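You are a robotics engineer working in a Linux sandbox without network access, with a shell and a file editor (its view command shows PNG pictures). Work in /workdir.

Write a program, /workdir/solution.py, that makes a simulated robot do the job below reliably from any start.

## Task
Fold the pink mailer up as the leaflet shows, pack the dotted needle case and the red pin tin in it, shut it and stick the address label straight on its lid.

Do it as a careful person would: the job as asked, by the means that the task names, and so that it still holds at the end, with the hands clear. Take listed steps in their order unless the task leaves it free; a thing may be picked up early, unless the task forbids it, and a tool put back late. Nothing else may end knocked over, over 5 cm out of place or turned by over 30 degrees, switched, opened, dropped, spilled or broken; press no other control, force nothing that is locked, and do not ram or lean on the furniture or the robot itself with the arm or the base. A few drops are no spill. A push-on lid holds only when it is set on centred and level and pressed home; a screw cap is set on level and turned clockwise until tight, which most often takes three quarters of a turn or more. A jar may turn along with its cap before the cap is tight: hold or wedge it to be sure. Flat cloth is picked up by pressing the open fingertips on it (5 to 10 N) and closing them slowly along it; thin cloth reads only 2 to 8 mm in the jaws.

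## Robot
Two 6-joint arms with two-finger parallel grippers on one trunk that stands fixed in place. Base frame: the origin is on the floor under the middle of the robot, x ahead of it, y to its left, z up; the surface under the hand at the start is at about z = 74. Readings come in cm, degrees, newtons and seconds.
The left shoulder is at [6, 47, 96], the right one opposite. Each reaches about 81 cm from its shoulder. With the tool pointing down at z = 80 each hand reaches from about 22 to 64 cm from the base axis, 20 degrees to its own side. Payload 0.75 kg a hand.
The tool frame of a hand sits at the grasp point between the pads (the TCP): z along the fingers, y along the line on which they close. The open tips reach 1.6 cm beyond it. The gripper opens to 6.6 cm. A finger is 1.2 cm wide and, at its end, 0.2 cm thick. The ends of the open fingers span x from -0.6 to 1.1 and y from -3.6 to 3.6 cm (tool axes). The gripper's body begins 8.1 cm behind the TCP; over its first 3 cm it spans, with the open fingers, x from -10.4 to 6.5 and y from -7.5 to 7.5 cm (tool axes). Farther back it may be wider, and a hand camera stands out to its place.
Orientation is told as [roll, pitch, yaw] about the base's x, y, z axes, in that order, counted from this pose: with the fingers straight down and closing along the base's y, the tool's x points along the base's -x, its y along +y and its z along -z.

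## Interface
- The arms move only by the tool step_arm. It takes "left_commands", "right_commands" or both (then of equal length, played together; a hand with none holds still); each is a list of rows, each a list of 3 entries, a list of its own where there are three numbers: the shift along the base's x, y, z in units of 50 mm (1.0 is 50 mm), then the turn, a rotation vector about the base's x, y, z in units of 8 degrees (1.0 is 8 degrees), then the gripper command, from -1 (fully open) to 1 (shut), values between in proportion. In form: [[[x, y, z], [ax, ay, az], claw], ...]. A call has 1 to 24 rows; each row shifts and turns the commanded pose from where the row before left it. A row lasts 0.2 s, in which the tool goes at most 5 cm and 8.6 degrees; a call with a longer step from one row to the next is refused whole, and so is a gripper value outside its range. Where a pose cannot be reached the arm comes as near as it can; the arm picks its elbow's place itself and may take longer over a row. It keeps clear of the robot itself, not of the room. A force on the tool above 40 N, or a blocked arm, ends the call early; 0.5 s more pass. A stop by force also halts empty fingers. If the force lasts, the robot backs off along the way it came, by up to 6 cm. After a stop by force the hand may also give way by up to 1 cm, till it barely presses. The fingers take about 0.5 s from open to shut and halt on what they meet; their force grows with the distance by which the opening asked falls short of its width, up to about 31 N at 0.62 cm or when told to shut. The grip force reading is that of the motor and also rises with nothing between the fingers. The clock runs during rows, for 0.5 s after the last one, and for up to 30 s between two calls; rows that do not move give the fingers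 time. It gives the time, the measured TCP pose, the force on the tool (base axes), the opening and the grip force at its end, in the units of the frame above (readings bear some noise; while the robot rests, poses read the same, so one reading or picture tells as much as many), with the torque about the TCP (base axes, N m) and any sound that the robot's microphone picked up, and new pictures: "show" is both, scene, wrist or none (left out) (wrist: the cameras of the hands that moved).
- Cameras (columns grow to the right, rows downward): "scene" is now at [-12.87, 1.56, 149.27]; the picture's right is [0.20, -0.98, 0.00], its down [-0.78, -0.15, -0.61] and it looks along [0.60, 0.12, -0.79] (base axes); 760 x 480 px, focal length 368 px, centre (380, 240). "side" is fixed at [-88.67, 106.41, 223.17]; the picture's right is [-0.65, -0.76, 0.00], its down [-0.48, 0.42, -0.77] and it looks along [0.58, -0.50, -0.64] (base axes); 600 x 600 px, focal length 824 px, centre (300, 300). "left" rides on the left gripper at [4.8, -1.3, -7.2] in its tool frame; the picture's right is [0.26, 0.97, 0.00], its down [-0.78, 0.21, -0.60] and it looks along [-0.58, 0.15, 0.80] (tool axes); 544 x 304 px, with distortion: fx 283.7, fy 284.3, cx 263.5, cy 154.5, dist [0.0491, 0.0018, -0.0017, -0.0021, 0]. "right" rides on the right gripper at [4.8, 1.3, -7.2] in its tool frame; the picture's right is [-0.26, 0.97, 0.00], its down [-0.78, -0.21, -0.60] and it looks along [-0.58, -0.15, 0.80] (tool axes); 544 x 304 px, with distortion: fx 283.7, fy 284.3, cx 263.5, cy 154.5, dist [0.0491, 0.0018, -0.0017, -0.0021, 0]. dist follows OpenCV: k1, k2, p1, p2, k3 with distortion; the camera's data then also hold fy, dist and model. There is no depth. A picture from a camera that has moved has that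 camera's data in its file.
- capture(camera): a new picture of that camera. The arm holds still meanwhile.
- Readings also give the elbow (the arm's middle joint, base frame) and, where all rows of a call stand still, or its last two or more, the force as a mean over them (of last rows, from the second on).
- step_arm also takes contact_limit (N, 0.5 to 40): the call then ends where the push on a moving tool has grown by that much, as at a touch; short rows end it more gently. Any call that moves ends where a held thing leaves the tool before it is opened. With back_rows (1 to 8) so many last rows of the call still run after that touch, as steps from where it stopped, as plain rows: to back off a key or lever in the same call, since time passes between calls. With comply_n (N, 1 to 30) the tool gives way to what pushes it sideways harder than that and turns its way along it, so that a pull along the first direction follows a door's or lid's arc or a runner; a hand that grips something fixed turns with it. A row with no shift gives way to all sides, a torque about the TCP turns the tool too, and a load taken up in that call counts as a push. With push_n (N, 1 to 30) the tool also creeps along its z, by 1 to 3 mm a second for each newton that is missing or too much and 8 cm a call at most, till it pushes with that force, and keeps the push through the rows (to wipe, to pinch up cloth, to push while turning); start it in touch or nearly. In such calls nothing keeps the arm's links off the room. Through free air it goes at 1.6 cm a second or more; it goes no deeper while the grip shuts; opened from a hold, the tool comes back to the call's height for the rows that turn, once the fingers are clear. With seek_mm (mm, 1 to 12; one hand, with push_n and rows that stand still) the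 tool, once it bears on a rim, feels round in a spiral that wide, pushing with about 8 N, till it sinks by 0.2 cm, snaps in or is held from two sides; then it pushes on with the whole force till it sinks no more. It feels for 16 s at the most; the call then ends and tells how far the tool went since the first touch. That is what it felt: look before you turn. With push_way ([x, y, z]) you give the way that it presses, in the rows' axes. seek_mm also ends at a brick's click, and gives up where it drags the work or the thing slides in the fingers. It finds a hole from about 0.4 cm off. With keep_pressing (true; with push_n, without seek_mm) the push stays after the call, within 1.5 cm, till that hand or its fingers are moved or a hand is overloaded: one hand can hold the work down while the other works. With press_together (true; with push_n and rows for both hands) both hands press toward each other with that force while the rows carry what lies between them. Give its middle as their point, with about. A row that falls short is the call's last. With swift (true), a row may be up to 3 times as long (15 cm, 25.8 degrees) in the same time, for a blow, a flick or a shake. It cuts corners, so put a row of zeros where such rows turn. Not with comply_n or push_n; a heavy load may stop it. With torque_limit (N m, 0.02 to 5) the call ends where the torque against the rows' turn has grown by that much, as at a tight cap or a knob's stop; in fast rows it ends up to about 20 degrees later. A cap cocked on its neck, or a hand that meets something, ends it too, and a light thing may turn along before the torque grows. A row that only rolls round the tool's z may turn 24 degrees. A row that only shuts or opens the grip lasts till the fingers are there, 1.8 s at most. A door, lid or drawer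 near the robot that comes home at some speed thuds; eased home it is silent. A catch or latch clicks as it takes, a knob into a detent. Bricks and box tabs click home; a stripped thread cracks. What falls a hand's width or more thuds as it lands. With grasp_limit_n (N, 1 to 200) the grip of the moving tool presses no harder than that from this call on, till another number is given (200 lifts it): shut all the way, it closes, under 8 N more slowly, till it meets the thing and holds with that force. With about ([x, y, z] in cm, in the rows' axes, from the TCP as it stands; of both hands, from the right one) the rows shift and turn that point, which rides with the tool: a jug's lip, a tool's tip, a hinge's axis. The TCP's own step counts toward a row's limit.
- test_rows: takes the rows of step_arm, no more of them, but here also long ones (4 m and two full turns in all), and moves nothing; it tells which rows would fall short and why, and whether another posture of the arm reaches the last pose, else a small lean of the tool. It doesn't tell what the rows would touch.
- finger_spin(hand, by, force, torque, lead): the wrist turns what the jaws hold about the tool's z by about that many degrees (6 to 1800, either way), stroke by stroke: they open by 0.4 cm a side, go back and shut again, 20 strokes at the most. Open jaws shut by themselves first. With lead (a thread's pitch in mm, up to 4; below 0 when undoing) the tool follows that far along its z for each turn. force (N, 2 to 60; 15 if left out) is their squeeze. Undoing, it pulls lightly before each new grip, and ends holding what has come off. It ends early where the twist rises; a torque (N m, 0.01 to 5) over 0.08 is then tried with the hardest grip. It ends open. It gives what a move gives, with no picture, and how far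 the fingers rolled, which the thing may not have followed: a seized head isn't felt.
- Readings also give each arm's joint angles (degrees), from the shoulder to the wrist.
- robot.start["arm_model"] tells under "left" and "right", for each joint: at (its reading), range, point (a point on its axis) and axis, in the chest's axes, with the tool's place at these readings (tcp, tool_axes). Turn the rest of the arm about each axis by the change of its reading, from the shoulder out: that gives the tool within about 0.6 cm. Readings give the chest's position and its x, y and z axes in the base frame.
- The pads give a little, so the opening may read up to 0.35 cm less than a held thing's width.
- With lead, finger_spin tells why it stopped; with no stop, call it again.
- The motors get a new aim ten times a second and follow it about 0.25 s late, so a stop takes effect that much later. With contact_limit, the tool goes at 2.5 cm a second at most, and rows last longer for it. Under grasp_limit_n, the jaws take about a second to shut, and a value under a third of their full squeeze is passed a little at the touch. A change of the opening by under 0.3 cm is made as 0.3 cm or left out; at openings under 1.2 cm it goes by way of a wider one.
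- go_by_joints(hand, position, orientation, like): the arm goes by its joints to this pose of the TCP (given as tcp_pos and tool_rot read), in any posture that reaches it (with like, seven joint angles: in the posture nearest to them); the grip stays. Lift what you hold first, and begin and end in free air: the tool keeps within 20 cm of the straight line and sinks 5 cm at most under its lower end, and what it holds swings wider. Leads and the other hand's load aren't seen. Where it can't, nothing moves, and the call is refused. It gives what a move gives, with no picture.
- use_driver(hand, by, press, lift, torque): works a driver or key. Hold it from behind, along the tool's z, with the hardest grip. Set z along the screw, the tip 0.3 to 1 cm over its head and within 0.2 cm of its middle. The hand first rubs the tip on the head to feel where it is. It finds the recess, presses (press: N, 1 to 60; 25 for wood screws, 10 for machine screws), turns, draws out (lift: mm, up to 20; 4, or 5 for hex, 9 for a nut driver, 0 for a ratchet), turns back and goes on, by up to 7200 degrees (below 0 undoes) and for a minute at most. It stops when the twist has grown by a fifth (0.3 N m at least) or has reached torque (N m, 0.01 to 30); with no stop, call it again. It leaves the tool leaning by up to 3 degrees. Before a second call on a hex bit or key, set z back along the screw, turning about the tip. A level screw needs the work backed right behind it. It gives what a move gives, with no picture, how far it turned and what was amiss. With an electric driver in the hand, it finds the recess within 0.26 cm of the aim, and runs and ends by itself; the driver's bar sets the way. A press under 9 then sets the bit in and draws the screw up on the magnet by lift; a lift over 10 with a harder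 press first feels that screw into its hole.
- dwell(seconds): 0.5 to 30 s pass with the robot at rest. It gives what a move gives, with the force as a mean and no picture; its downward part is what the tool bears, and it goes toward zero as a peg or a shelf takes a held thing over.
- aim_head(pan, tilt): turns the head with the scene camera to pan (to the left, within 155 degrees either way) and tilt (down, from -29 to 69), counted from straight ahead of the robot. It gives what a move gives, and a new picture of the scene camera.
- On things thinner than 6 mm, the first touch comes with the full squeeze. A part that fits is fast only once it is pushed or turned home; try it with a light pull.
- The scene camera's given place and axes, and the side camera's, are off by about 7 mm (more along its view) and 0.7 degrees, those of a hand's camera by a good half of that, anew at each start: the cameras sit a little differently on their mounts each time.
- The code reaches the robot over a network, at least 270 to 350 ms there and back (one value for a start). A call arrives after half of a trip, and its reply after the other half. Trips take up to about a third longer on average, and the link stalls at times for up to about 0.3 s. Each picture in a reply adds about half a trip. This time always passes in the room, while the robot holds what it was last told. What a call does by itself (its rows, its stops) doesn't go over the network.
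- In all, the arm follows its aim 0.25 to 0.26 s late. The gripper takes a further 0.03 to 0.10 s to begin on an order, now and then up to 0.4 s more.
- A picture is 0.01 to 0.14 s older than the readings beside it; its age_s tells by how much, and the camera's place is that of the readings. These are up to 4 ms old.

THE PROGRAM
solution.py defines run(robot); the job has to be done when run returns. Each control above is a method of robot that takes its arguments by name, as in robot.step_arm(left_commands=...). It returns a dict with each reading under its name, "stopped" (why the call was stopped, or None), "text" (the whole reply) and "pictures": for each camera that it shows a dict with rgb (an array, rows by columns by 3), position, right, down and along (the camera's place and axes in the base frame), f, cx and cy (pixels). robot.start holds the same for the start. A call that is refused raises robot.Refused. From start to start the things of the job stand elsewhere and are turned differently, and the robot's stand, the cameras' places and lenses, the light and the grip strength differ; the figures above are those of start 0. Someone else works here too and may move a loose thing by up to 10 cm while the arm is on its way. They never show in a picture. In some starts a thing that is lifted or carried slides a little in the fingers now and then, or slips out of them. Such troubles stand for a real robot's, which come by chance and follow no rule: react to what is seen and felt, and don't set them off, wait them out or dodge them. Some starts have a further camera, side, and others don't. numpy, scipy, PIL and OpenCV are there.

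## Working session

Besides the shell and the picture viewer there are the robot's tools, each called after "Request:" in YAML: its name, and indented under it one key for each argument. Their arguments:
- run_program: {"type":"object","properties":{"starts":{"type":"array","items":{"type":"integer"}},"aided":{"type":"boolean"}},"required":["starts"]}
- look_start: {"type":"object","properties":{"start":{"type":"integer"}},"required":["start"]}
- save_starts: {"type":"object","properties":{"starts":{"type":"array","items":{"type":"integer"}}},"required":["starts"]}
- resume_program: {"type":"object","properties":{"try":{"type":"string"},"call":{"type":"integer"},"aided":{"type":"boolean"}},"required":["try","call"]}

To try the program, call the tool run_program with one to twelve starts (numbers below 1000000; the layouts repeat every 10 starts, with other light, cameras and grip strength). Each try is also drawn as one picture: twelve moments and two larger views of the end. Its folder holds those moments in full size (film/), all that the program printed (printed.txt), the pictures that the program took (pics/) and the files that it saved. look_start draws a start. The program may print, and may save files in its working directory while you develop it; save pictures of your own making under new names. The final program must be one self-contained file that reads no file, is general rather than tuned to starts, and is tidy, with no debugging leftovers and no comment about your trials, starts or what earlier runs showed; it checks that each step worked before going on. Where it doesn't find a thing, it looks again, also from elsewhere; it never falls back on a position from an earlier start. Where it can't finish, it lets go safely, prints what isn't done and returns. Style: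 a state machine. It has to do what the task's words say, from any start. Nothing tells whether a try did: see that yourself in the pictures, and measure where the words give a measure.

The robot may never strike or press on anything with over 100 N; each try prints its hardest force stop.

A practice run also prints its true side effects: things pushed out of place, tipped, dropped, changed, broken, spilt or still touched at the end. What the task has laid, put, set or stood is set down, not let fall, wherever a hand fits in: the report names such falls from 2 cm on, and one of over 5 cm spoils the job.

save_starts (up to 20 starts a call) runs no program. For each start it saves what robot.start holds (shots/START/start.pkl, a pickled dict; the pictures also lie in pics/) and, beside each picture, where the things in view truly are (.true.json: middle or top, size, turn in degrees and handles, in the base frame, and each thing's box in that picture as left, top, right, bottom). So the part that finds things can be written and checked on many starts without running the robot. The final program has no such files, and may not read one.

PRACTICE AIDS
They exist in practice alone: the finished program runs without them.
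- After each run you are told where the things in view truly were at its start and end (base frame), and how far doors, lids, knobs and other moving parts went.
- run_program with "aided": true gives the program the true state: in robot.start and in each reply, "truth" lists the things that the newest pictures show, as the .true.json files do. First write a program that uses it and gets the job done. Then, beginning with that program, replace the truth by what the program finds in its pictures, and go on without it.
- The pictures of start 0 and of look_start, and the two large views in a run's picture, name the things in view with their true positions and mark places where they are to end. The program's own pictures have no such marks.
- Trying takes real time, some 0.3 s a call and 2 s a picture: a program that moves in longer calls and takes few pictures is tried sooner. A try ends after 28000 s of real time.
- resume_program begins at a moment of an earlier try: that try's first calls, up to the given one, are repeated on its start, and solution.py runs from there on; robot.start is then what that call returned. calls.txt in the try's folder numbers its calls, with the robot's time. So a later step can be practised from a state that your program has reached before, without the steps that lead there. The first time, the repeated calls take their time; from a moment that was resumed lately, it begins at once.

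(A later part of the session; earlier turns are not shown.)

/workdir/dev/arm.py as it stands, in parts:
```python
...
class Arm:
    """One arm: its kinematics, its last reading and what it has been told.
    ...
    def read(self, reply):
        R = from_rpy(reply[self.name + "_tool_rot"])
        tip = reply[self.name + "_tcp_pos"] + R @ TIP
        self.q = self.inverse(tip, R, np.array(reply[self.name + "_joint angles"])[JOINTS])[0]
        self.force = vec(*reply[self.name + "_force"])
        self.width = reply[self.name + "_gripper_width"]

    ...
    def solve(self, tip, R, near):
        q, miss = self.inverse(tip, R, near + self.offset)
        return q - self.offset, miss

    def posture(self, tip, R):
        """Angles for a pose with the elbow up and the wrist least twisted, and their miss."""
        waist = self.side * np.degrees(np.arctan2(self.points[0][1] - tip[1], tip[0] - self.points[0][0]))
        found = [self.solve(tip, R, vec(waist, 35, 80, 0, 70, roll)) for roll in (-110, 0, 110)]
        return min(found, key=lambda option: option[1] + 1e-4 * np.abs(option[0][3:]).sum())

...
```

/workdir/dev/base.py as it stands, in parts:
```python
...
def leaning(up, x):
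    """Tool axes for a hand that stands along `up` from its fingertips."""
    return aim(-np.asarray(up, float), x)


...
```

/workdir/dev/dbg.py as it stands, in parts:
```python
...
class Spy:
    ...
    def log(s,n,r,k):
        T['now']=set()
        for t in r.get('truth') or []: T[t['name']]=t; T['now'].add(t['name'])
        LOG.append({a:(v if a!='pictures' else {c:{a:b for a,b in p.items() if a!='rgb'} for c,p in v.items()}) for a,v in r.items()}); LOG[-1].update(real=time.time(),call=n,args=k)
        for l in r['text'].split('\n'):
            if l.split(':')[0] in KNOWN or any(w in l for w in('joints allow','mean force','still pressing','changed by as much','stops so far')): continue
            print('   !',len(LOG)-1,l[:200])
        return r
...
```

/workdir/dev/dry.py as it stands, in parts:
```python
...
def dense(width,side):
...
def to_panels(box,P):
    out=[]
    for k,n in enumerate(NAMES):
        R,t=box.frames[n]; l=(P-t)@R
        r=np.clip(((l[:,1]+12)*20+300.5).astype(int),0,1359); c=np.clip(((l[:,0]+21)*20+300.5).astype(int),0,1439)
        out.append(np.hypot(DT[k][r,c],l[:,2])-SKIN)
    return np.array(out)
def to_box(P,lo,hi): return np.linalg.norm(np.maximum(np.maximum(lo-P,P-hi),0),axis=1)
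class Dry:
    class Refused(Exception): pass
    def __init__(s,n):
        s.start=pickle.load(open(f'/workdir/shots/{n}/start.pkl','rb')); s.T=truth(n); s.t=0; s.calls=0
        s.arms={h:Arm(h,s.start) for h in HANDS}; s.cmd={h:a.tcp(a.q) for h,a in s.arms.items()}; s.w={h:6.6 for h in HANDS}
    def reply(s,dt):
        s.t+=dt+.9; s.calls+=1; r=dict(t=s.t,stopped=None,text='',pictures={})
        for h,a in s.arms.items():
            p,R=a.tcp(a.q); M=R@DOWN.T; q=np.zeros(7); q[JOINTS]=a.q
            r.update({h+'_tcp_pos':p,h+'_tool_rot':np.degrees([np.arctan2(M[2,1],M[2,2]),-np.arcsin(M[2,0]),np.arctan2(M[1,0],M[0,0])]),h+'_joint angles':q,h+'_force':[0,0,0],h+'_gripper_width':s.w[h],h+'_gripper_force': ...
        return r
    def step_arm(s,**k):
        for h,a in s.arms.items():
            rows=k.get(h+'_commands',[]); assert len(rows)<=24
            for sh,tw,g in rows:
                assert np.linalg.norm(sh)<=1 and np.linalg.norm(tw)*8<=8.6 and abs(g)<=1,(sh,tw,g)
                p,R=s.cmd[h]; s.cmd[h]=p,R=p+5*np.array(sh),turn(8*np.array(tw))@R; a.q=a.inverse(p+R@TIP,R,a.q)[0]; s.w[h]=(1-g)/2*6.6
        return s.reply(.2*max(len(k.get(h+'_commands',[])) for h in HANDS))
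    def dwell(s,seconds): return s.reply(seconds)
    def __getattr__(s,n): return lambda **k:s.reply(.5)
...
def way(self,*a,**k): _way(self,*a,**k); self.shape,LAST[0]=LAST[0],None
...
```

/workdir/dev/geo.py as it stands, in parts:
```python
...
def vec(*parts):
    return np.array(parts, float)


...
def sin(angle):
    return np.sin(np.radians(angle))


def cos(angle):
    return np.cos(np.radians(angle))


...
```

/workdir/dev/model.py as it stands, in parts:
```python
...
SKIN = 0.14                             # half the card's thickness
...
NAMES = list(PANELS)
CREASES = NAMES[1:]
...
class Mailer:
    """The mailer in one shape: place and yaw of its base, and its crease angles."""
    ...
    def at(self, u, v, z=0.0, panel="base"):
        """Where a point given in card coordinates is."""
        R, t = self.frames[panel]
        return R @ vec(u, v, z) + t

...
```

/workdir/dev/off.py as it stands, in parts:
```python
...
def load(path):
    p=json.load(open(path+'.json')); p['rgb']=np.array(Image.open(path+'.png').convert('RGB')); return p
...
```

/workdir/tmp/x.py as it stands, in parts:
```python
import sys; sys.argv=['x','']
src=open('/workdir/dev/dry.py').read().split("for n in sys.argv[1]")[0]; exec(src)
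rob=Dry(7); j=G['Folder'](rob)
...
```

```bash
cd /workdir; for s in 7 17 27; do echo "== $s"; grep -v -E '^(left|right) |head' runs/029_start$s/out.txt | sed -e 's/  */ /g' | cut -c1-110; done
```

```text
== 7
('front ear', -1) A slid -0 o[-0.34 -0.18 -0. ] a4.6 w6.6 F[ 2. -2. 0.] M-0.04
 window 0 o[-0.34 -0.17 0.05] a1.4 w6.57 F[ 4. -3. 19.] M0.68
 shut 0 o[-0.4 -0.15 0.08] a1.1 w6.51 F[ 6. -2. 19.] M0.53
 -8 14 o[-0.56 -0.15 1.17] a-8.4 w6.45 F[ 6. -4. 19.] M0.64
 -20 3 o[-2.37 -0.2 1.78] a-19.3 w4.65 F[-2. 1. 10.] M0.36
 -42 3 o[-4.67 -0.55 0.73] a-42.6 w0.0 F[ 3. -1. 1.] M-0.02
 => 3 [4] 0.91 [34.98 0.05 75.05] -93.5 M[35.0, 0.3, 75.1]-94/0 LFE=3
('front ear', 1) B slid -0 o[-0.5 0.05 -0.13] a5.1 w6.6 F[ 3. -1. 1.] M0.00
 window 2 o[-0.51 0.05 0. ] a0.7 w6.08 F[ 2. -2. 18.] M0.58
 shut 3 o[-0.52 0.06 0.05] a0.3 w6.08 F[ 4. -2. 17.] M0.56
 -8 14 o[-0.65 0.06 0.93] a-8.1 w6.01 F[ 5. -3. 18.] M0.61
 -20 30 o[-1.08 0.08 2.12] a-20.3 w5.86 F[ 6. -2. 21.] M0.43
 -42 58 o[-2.55 0.12 3.77] a-42.3 w5.42 F[ 5. -3. 22.] M0.09
 => 26 [26] 0.94 [35.06 0.38 75.06] -94.2 M[35.0, 0.7, 75.0]-94/0 LFE=3 
front C slid 0 o[-0.19 0.05 -0.06] a4.5 w6.6 F[ 5. -5. 6.] M-0.19
 window 2 o[-0.25 0.07 0.09] a1.2 w6.51 F[ 4. -5. 22.] M0.78
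 -8 12 o[-0.55 0.07 1.09] a-8.2 w5.92 F[ 5. -6. 22.] M0.77
 -20 25 o[-0.95 0.06 2.27] a-20.5 w5.67 F[ 6. -7. 24.] M0.65
 -36 7 o[-2.04 0.18 3.13] a-36.4 w4.8 F[ 5. -4. 21.] M0.17
 => 8 [8] 0.91 [36.13 -0.04 75.06] -95.2 M[36.3, 0.3, 75.1]-95/0 FW=8 L
('inner', 1) A slid -0/-0/0 o[-0.52 -0.06 -0.09] a5.1 w6.6 F[ 2. -1. 2.] M-0.01
 window -0/1/-0 o[-0.49 -0.07 -0.11] a1.6 w6.57 F[ 2. -2. 17.] M0.59
 shut -0/1/-0 o[-0.55 -0.03 -0.07] a1.3 w6.51 F[ 3. -1. 16.] M0.58
 -8 6/6/-0 o[-0.69 -0.03 0.97] a-8.1 w6.45 F[ 4. -3. 17.] M0.66
 -20 13/12/-0 o[-1.1 -0. 2.28] a-20.0 w6.39 F[ 5. -3. 17.] M0.54
 -42 44/6/-0 o[-2.55 0.04 4.06] a-42.5 w5.83 F[ 6. -4. 20.] M0.17
 => 18/1/-0 [11, 8] 0.99 [36.63 0.84 75.05] -95.2 M[36.5, 1.2, 75.0]-95/0 FW=8 R
('inner', -1) B slid -0/0/0 o[-0.31 -0.11 0.02] a4.8 w6.6 F[ 2. -1. 3.] M-0.12
 window 0/2/-0 o[-0.4 -0.04 0.19] a0.8 w6.11 F[ 3. -5. 20.] M0.60
 shut 0/2/-0 o[-0.41 0.03 0.18] a0.7 w6.14 F[ 4. -3. 19.] M0.58
 -8 6/6/-0 o[-0.55 0.05 1.14] a-8.2 w6.11 F[ 4. -4. 19.] M0.65
 -20 12/12/-0 o[-0.94 0.08 2.33] a-20.1 w6.04 F[ 3. -5. 21.] M0.60
 -42 38/11/-0 o[-2.27 0.12 4.21] a-41.7 w5.89 F[ 5. -5. 24.] M0.35
 => 14/1/-0 [9, 6] 0.98 [36.73 -0.02 75.05] -95.3 M[36.6, 0.3, 75.1]-95/0 FW=8 L
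('back ear', -1) C slid -0 o[-0.15 0.24 0.01] a5.1 w6.6 F[ 5. -4. 3.] M-0.12
 window 2 o[-0.23 0.22 0.12] a1.2 w6.11 F[ 4. -4. 19.] M0.59
 -8 13 o[-0.5 0.24 1.04] a-8.0 w5.55 F[ 6. -4. 19.] M0.52
 -20 26 o[-0.84 0.23 2.02] a-19.5 w5.12 F[ 7. -4. 10.] M0.18
 -26 7 o[-2.42 0.04 12.97] a-19.8 w4.96 F[ 1. -0. 1.] M-0.06
 ! 70 left hand out of reach, approached as far as the arm can: row 5 (row 5: the arm is stretched; short by 0
 => 7 [7] 1.0 [36.49 -0.37 75.06] -95.8 M[36.5, -0.1, 75.1]-96/0 FW=8 
real 629
== 17
('front ear', -1) B slid -0 o[-0.6 -0.07 -0.09] a5.2 w6.6 F[ 2. -2. 1.] M0.03
 window 2 o[-0.63 -0.07 -0.02] a1.1 w6.03 F[ 3. -2. 16.] M0.56
 shut 2 o[-0.63 -0.05 0.03] a0.5 w6.03 F[ 4. -2. 18.] M0.63
 -8 14 o[-0.75 -0.06 0.93] a-8.0 w5.98 F[ 4. -3. 18.] M0.59
 -20 29 o[-1.18 -0.05 2.12] a-20.0 w5.84 F[ 5. -3. 21.] M0.51
 -42 57 o[-2.67 -0.02 3.77] a-41.7 w5.4 F[ 4. -3. 21.] M0.19
 => 25 [25] 0.95 [34.93 0.14 75.05] -93.4 M[34.8, 0.4, 75.1]-94/0 LFE=25
('front ear', 1) C slid 0 o[-0.49 0.26 -0.13] a5.1 w6.6 F[ 4. -2. 5.] M-0.09
 window 2 o[-0.56 0.22 0.02] a1.0 w6.16 F[ 4. -2. 20.] M0.65
 -8 13 o[-0.9 0.22 0.91] a-8.2 w5.53 F[ 6. -2. 21.] M0.51
 -20 0 o[-1.59 0.27 1.82] a-19.9 w4.89 F[ 4. -2. 20.] M0.36
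 -42 0 o[-2.87 0.3 3.22] a-42.2 w4.47 F[ 6. -2. 21.] M0.10
 => 0 [2] 0.93 [35.08 0.75 75.07] -94.7 M[35.0, 1.0, 75.1]-95/0 LFE=25
front A slid -0 o[-0.26 0.05 -0.18] a4.7 w6.6 F[ 3. -4. 4.] M-0.13
 window 0 o[-0.29 0.05 -0.08] a1.5 w6.58 F[ 4. -3. 19.] M0.65
 shut 1 o[-0.34 0.06 -0.05] a1.2 w6.55 F[ 2. -1. 20.] M0.69
 -8 0 o[-1.77 0.05 0.81] a-8.0 w5.12 F[-1. 1. 15.] M0.44
 -20 0 o[-4.08 -0.55 0.73] a-20.2 w1.62 F[-2. -0. 10.] M0.16
 -36 0 o[-4.58 -0.8 0.18] a-36.5 w0.0 F[ 3. -3. 2.] M0.08
 => 0 [0] 0.95 [36.25 0.32 75.07] -95.9 M[36.4, 0.6, 75.1]-96/0 LFE=25
('inner', 1) B slid -0/0/0 o[-0.52 -0.03 -0.09] a5.1 w6.57 F[ 2. -2. 1.] M0.02
 window 2/1/-0 o[-0.59 -0.03 0.07] a0.6 w5.99 F[ 4. -2. 18.] M0.56
 shut 2/1/-0 o[-0.62 -0.01 0.09] a0.5 w6.01 F[ 3. -1. 17.] M0.56
 -8 8/4/-0 o[-0.71 0.01 0.95] a-7.9 w5.98 F[ 3. -3. 19.] M0.56
 -20 15/8/-0 o[-1.07 0.05 2.16] a-19.9 w5.94 F[ 4. -4. 21.] M0.55
 -42 41/6/-0 o[-2.41 0.11 4. ] a-41.6 w5.77 F[ 5. -3. 22.] M0.33
 => 16/1/-0 [10, 7] 0.97 [36.78 1.38 75.07] -96.2 M[36.7, 1.7, 75.1]-96/0 RIW=16
('inner', -1) C slid -0/-0/0 o[-0.12 0.15 -0.1 ] a4.8 w6.6 F[ 4. -3. 4.] M-0.11
 window -0/2/-0 o[-0.2 0.17 0.09] a0.6 w6.14 F[ 5. -4. 20.] M0.65
 -8 10/1/-0 o[-0.45 0.19 0.95] a-8.2 w5.71 F[ 5. -4. 20.] M0.60
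 -20 1/-1/-0 o[-1.1 0.2 1.86] a-20.2 w4.88 F[ 5. -3. 20.] M0.42
 -42 1/-1/-0 o[-2.18 0.27 3.38] a-42.0 w4.77 F[ 5. -2. 21.] M0.17
 => 0/-0/0 [2, -1] 1.0 [37.06 -0.04 75.07] -95.9 M[36.9, 0.2, 75.0]-96/0 LFE=25
('back ear', -1) A slid 0 o[-0.24 0.26 -0.13] a5.5 w6.6 F[ 5. -5. 4.] M-0.12
 window 0 o[-0.26 0.27 -0.14] a2.0 w6.57 F[ 5. -3. 19.] M0.68
 shut 1 o[-0.3 0.28 -0.13] a1.9 w6.53 F[ 3. -1. 18.] M0.58
 -8 14 o[-0.44 0.3 0.97] a-7.8 w6.45 F[ 4. -4. 19.] M0.63
 -20 7 o[-2.12 -0.13 3.47] a-17.9 w5.73 F[ 1. -2. -0.] M0.06
 ! 69 left hand out of reach, approached as far as the arm can: row 2 (row 2: joint 2 at its end (1 is at the 
 -26 7 o[-2.9 -0.05 7.23] a-19.1 w3.33 F[ 1. -0. -0.] M0.09
 => 7 [7] 1.0 [37. -0.4 75.08] -96.2 M[36.9, 0.0, 75.0]-96/0 LBE=7 
real 637
== 27
('front ear', -1) C slid -0 o[-0.46 -0. -0.16] a4.9 w6.59 F[ 4. -2. 2.] M-0.03
 window 2 o[-0.59 0.01 -0.01] a0.9 w6.07 F[ 3. -1. 17.] M0.53
 -8 13 o[-0.86 0.01 0.89] a-8.3 w5.52 F[ 5. -3. 19.] M0.55
 -20 27 o[-1.25 0.03 1.98] a-20.4 w5.25 F[ 5. -3. 19.] M0.36
 -42 8 o[-2.7 0.08 3.16] a-42.5 w4.41 F[ 7. -3. 19.] M0.12
 => 8 [9] 0.9 [34.98 0.05 75.12] -93.1 M[34.9, 0.1, 75.1]-93/0 LFE=8
('front ear', 1) A slid 0 o[-0.47 -0.12 -0.16] a4.9 w6.59 F[ 3. -1. 3.] M-0.05
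 window 1 o[-0.44 -0.1 -0.08] a1.3 w6.57 F[ 5. -2. 19.] M0.69
 shut 1 o[-0.5 -0.09 -0.07] a1.3 w6.51 F[ 6. -2. 20.] M0.61
 -8 14 o[-0.66 -0.1 1.01] a-8.3 w6.45 F[ 5. -2. 21.] M0.65
 -20 32 o[-1.15 -0.06 2.28] a-20.3 w6.26 F[ 7. -3. 22.] M0.44
 -42 61 o[-2.86 -0.05 3.92] a-42.3 w5.65 F[ 6. -4. 23.] M-0.02
 => 28 [28] 0.93 [35.01 0.46 75.12] -93.9 M[35.0, 0.6, 75.1]-94/0 LFE=8 
front B slid 0 o[ 0.09 0.14 -0.16] a4.6 w6.59 F[ 3. -3. 3.] M-0.07
 window 2 o[-0.03 0.14 -0.03] a1.0 w6.3 F[ 4. -2. 19.] M0.66
 shut 2 o[-0.05 0.15 -0.01] a0.8 w6.3 F[ 3. -2. 19.] M0.67
 -8 12 o[-0.19 0.18 1.01] a-8.4 w6.26 F[ 5. -4. 20.] M0.81
 -20 3 o[-2.42 0.14 1.55] a-20.2 w4.07 F[-3. 5. 14.] M0.26
 -36 3 o[-4.49 -0.71 0.2 ] a-36.4 w0.0 F[ 1. -2. 4.] M0.04
 => 3 [3] 0.92 [34.74 0.57 75.11] -93.4 M[34.7, 0.7, 75.0]-93/0 FW=3 L
('inner', 1) C slid -0/-0/0 o[-0.44 0.05 -0.14] a5.3 w6.59 F[ 2. -1. 2.] M-0.01
 window 1/1/-0 o[-0.52 0.1 -0.02] a1.0 w5.98 F[ 2. -1. 17.] M0.58
 -8 2/-1/-0 o[-0.96 0.11 0.84] a-8.4 w5.21 F[ 5. -3. 18.] M0.47
 -20 2/-1/-0 o[-1.59 0.11 1.74] a-19.9 w4.81 F[ 3. -2. 17.] M0.35
 -42 2/-1/-0 o[-2.61 0.18 3.29] a-41.9 w4.7 F[ 4. -3. 19.] M0.16
 => 1/0/-0 [2, 0] 0.96 [35.11 1.55 75.1 ] -93.9 M[34.9, 1.7, 75.1]-94/0 FW=3 R
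('inner', -1) A slid -0/-0/0 o[-0.35 -0.2 -0.09] a5.0 w6.59 F[ 3. -3. 1.] M0.00
 window 0/1/-0 o[-0.37 -0.2 -0.05] a1.7 w6.55 F[ 3. -2. 18.] M0.63
 shut -0/1/-0 o[-0.48 -0.19 -0.02] a1.5 w6.51 F[ 1. -1. 18.] M0.49
 -8 6/6/-0 o[-0.59 -0.16 1.08] a-8.1 w6.47 F[ 4. -2. 18.] M0.65
 -20 12/12/-0 o[-0.96 -0.16 2.38] a-20.0 w6.4 F[ 4. -3. 19.] M0.58
 -42 40/11/-0 o[-2.51 -0.08 4.36] a-42.1 w6.11 F[ 4. -4. 22.] M0.30
 => 15/2/-0 [10, 8] 0.96 [35.31 0.71 75.1 ] -93.4 M[35.1, 0.8, 75.0]-94/0 FW=3 L
('back ear', -1) B slid -0 o[-0.31 0.06 -0.09] a5.2 w6.59 F[ 5. -3. 3.] M-0.14
 window 2 o[-0.42 0.09 -0.01] a1.1 w6.11 F[ 3. -2. 19.] M0.63
 shut 2 o[-0.42 0.09 0.01] a1.0 w6.11 F[ 2. -1. 18.] M0.62
 -8 13 o[-0.49 0.1 0.95] a-7.6 w6.07 F[ 3. -1. 19.] M0.63
 -20 29 o[-0.98 0.08 2.16] a-19.7 w5.9 F[ 6. -3. 19.] M0.50
 ! 69 left hand out of reach, approached as far as the arm can: row 8 (row 8: joint 2 at its end (1 is at the 
 -26 35 o[-1.28 0.1 2.62] a-25.0 w5.75 F[-2. 3. 15.] M0.25
 => 14 [14] 0.99 [35.16 0.18 75.11] -93.5 M[34.9, 0.4, 75.0]-94/0 FW=3 L
real 632
```

```bash
cd /workdir; cat > dev/plan.py <<'EOF'
# offline attitude search helpers
import sys; sys.argv=sys.argv[:1]+['']+sys.argv[1:]; ARGS=sys.argv[2:]; sys.argv=sys.argv[:2]
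src=open('/workdir/dev/dry.py').read().split('class Dry:')[0]; exec(src)
START=pickle.load(open('/workdir/shots/7/start.pkl','rb')); ARM={-1:Arm('left',START),1:Arm('right',START)}
def stance(box,s,out,ahead,roll):
    return leaning(box.way(s*np.tan(np.radians(out)),-np.tan(np.radians(ahead)),1),box.way(-s*sin(roll),cos(roll),0))
def mk(x,y,ang,yaw=-90): return Mailer((x,y,75.04),yaw,[ang.get(n,0) for n in CREASES])
HULL={}
def pts(s,tip,R,w):
    k=(s,round(w,1))
    if k not in HULL: HULL[k]=dense(w,-s)
    p,K=HULL[k]; return tip+p@R.T,K,-p[:,2]
def score(s,seq,other=None,work=(),face=24.5,free=3.1,places=((35.5,4.5),(36.5,-3)),detail=False):
    """seq: [(shape at origin 35.5,0, tip, R, width)]"""
    w={}
    def low(k,v): w[k]=min(w.get(k,99),float(v))
    tree=cKDTree(other) if other is not None else None; wk=[NAMES.index(n) for n in work]; rest=[i for i in range(len(NAMES)) if i not in wk]
    for i,(box,tip,R,wd) in enumerate(seq):
        P,K,d=pts(s,tip,R,wd); D=to_panels(box,P)
        m=D[rest][:,d>.4]+np.maximum(0,1.2-.4*d[d>.4]); a,b=np.unravel_index(m.argmin(),m.shape); low(f'{K[d>.4][b]}-{NAMES[rest[a]]}',m.min())
        if wk: low('work',(D[wk][:,d>free]).min()+.6)
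        low('table',P[d>3,2].min()-75)
        if s>0: low('feeder',to_box(P,vec(30,-60,0),vec(60,-face,82.4)).min()-.3)
        low('plate',to_box(P,vec(-20,-60,70),vec(18,60,83.3)).min()-.3)
        if tree: low('hands',tree.query(P)[0].min()-.5)
    arm=ARM[s]
    for x,y in places:
        sh=vec(x-35.5,y,0); q=None
        for box,tip,R,wd in seq:
            q,miss=arm.posture(tip+sh,R) if q is None else arm.solve(tip+sh,R,q)
            low('q5',q[4]/14-miss); low('limit',np.abs(q[:,None]-arm.limits).min()/6-miss)
    v=np.array(list(w.values())); sc=-np.log(np.exp(-3*np.minimum(v,3)).sum())/3
    return (sc,{k:round(x,1) for k,x in sorted(w.items(),key=lambda kv:kv[1])[:6]}) if detail else sc
def climb(f,x0,step,n=250,seed=0):
    rng=np.random.default_rng(seed); x=np.array(x0,float); best=f(x); step=np.array(step,float)
    for k in range(n):
        y=x+step*rng.normal(size=len(x))*(rng.random(len(x))<.45)*(1-.8*k/n); v=f(y)
        if v>best: x,best=y,v
    return x,best
EOF
cat > tmp/p1.py <<'EOF'
exec(open('/workdir/dev/plan.py').read())
t=int(ARGS[0]); kind='back ear' if t>0 else 'front ear'; okind='front ear' if t>0 else 'back ear'
E=np.array([-15,0,25,50,75,100,122,145])
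def build(s,other_in):
    ang={'front':86,'back':82,(okind,s):other_in,('inner',s):17}
    return [mk(35.5,0,{**ang,(kind,s):max(e,0)}) for e in E],[mk(35.5,0,{**ang,(kind,s):e}) for e in E]
SH={s:build(s,0 if t>0 else 78) for s in (1,-1)}
def seq(s,x):
    out=[]
    for e,b,c in zip(E,*SH[s]):
        a=[np.interp(e,(0,70,145),x[k::3]) for k in range(3)]
        out.append((b,c.at(s*11.5,t*6.65,-SKIN-.5,(kind,s)),stance(b,s,*a),0))
    return out
def holder(s):
    b=SH[s][0][0]; return pts(-s,b.at(-s*4.5,-.5,SKIN),stance(b,-s,12,10,0),0)[0]
H={s:holder(s) for s in (1,-1)}
def f(x,detail=False): return score(1,seq(1,x),H[1],[(kind,1)],free=2,places=((35.5,4.5),),detail=detail)
starts=[(35,-5,-90,25,15,-60,15,25,0),(35,-5,90,25,15,60,15,25,0),(35,-5,90,25,15,140,15,25,180),(35,-5,-90,30,20,-90,20,25,-90),(35,-5,90,30,20,90,20,25,90),(40,0,0,30,15,0,20,25,0)] if t>0 else \
 [(20,15,90,25,0,90,25,-15,90),(20,15,-90,25,0,-90,25,-15,-90),(20,10,180,25,0,180,25,-10,180),(20,10,0,25,0,0,25,-10,0),(20,10,90,25,0,130,25,-10,150),(20,10,90,25,0,50,25,-10,30)]
for x0 in starts:
    x,b=climb(f,x0,(6,6,15)*3,220); print(x.round(),round(b,2),f(x,True)[1],flush=True)
EOF
(time python3 tmp/p1.py 1 > tmp/p1b.txt) 2>&1 | grep real & python3 tmp/p1.py -1 > tmp/p1f.txt; wait; echo back; cat tmp/p1b.txt; echo front; cat tmp/p1f.txt
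```

```text
real	1m55.061s
back
[  41.  -27. -113.   38.   13.  -58.   33.   17.  -30.] 0.44 {'q5': 0.8, "rail-('wing', 1)": 0.8, 'work': 1.0, 'feeder': 1.3, "finger-('wing', 1)": 1.5, 'rail-lid': 1.5}
[ 13. -11.  56.  12.   6.  80.  28.  12.  55.] -0.18 {"rail-('wing', 1)": -0.1, 'work': 0.5, 'q5': 1.4, 'limit': 2.8, 'hands': 3.0, 'feeder': 3.3}
[ 19. -11.  93.  28.   7. 177.  26.  28. 173.] -0.13 {"rail-('wing', 1)": -0.0, 'work': 0.5, 'q5': 0.8, 'hands': 1.1, 'cube-front': 1.2, 'feeder': 1.3}
[  43.  -19.  -96.   23.   19. -148.   26.   29. -109.] 0.44 {'work': 0.8, 'q5': 1.0, "finger-('wing', 1)": 1.0, "rail-('wing', 1)": 1.2, 'feeder': 1.3, 'hands': 1.4}
[ 20.  -6.  81.  32.  20. 153.  26.  23. 128.] -0.01 {"rail-('wing', 1)": 0.3, 'q5': 0.4, 'work': 0.5, 'feeder': 0.8, 'hands': 1.7, 'table': 3.8}
[ 45. -26.  76.  45.   2.  -3.  47.   8. -12.] -0.31 {'feeder': -0.3, 'work': 1.1, "rail-('inner', 1)": 1.6, 'q5': 1.9, 'table': 2.1, "tip-('inner', 1)": 2.2}
front
[ 17.  -2. 118.  20.  -2. 107.  28. -17.  75.] -0.11 {"rail-('wing', 1)": -0.1, 'work': 0.5, 'feeder': 1.9, 'q5': 2.4, "tip-('outer', 1)": 2.6, 'hands': 3.3}
[ 23.  -2. -62.  18.  13. -60.  40.   1. -94.] 0.48 {'work': 0.6, 'finger-front': 1.3, 'q5': 1.4, "rail-('wing', 1)": 1.5, "tip-('outer', 1)": 2.6, 'feeder': 2.9}
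[ 20.  -4. 144.  20. -11. 189.  26.  -7. 172.] 0.13 {"d405-('wing', 1)": 0.3, 'work': 0.5, 'hands': 1.9, 'feeder': 2.0, 'q5': 2.3, "tip-('outer', 1)": 2.5}
[ 14.   4.  -7.  16.   4.   5.  28. -12.  -3.] 0.51 {'work': 0.6, "cube-('wing', 1)": 1.0, 'finger-front': 1.8, 'q5': 2.1, 'hands': 2.3, "tip-('outer', 1)": 2.7}
[  3. -16.  90.  13.  24. 125.  30.   1. 100.] 0.45 {'work': 0.5, 'finger-front': 1.2, 'q5': 1.5, "rail-('wing', 1)": 2.0, 'hands': 2.7, "tip-('outer', 1)": 2.8}
[ 7.  4. 96. 16.  1. 59. 40. -7. 68.] 0.43 {'work': 0.5, 'tip-front': 1.1, "finger-('back ear', 1)": 1.2, "tip-('back ear', 1)": 1.9, 'feeder': 2.0, 'q5': 2.3}
```

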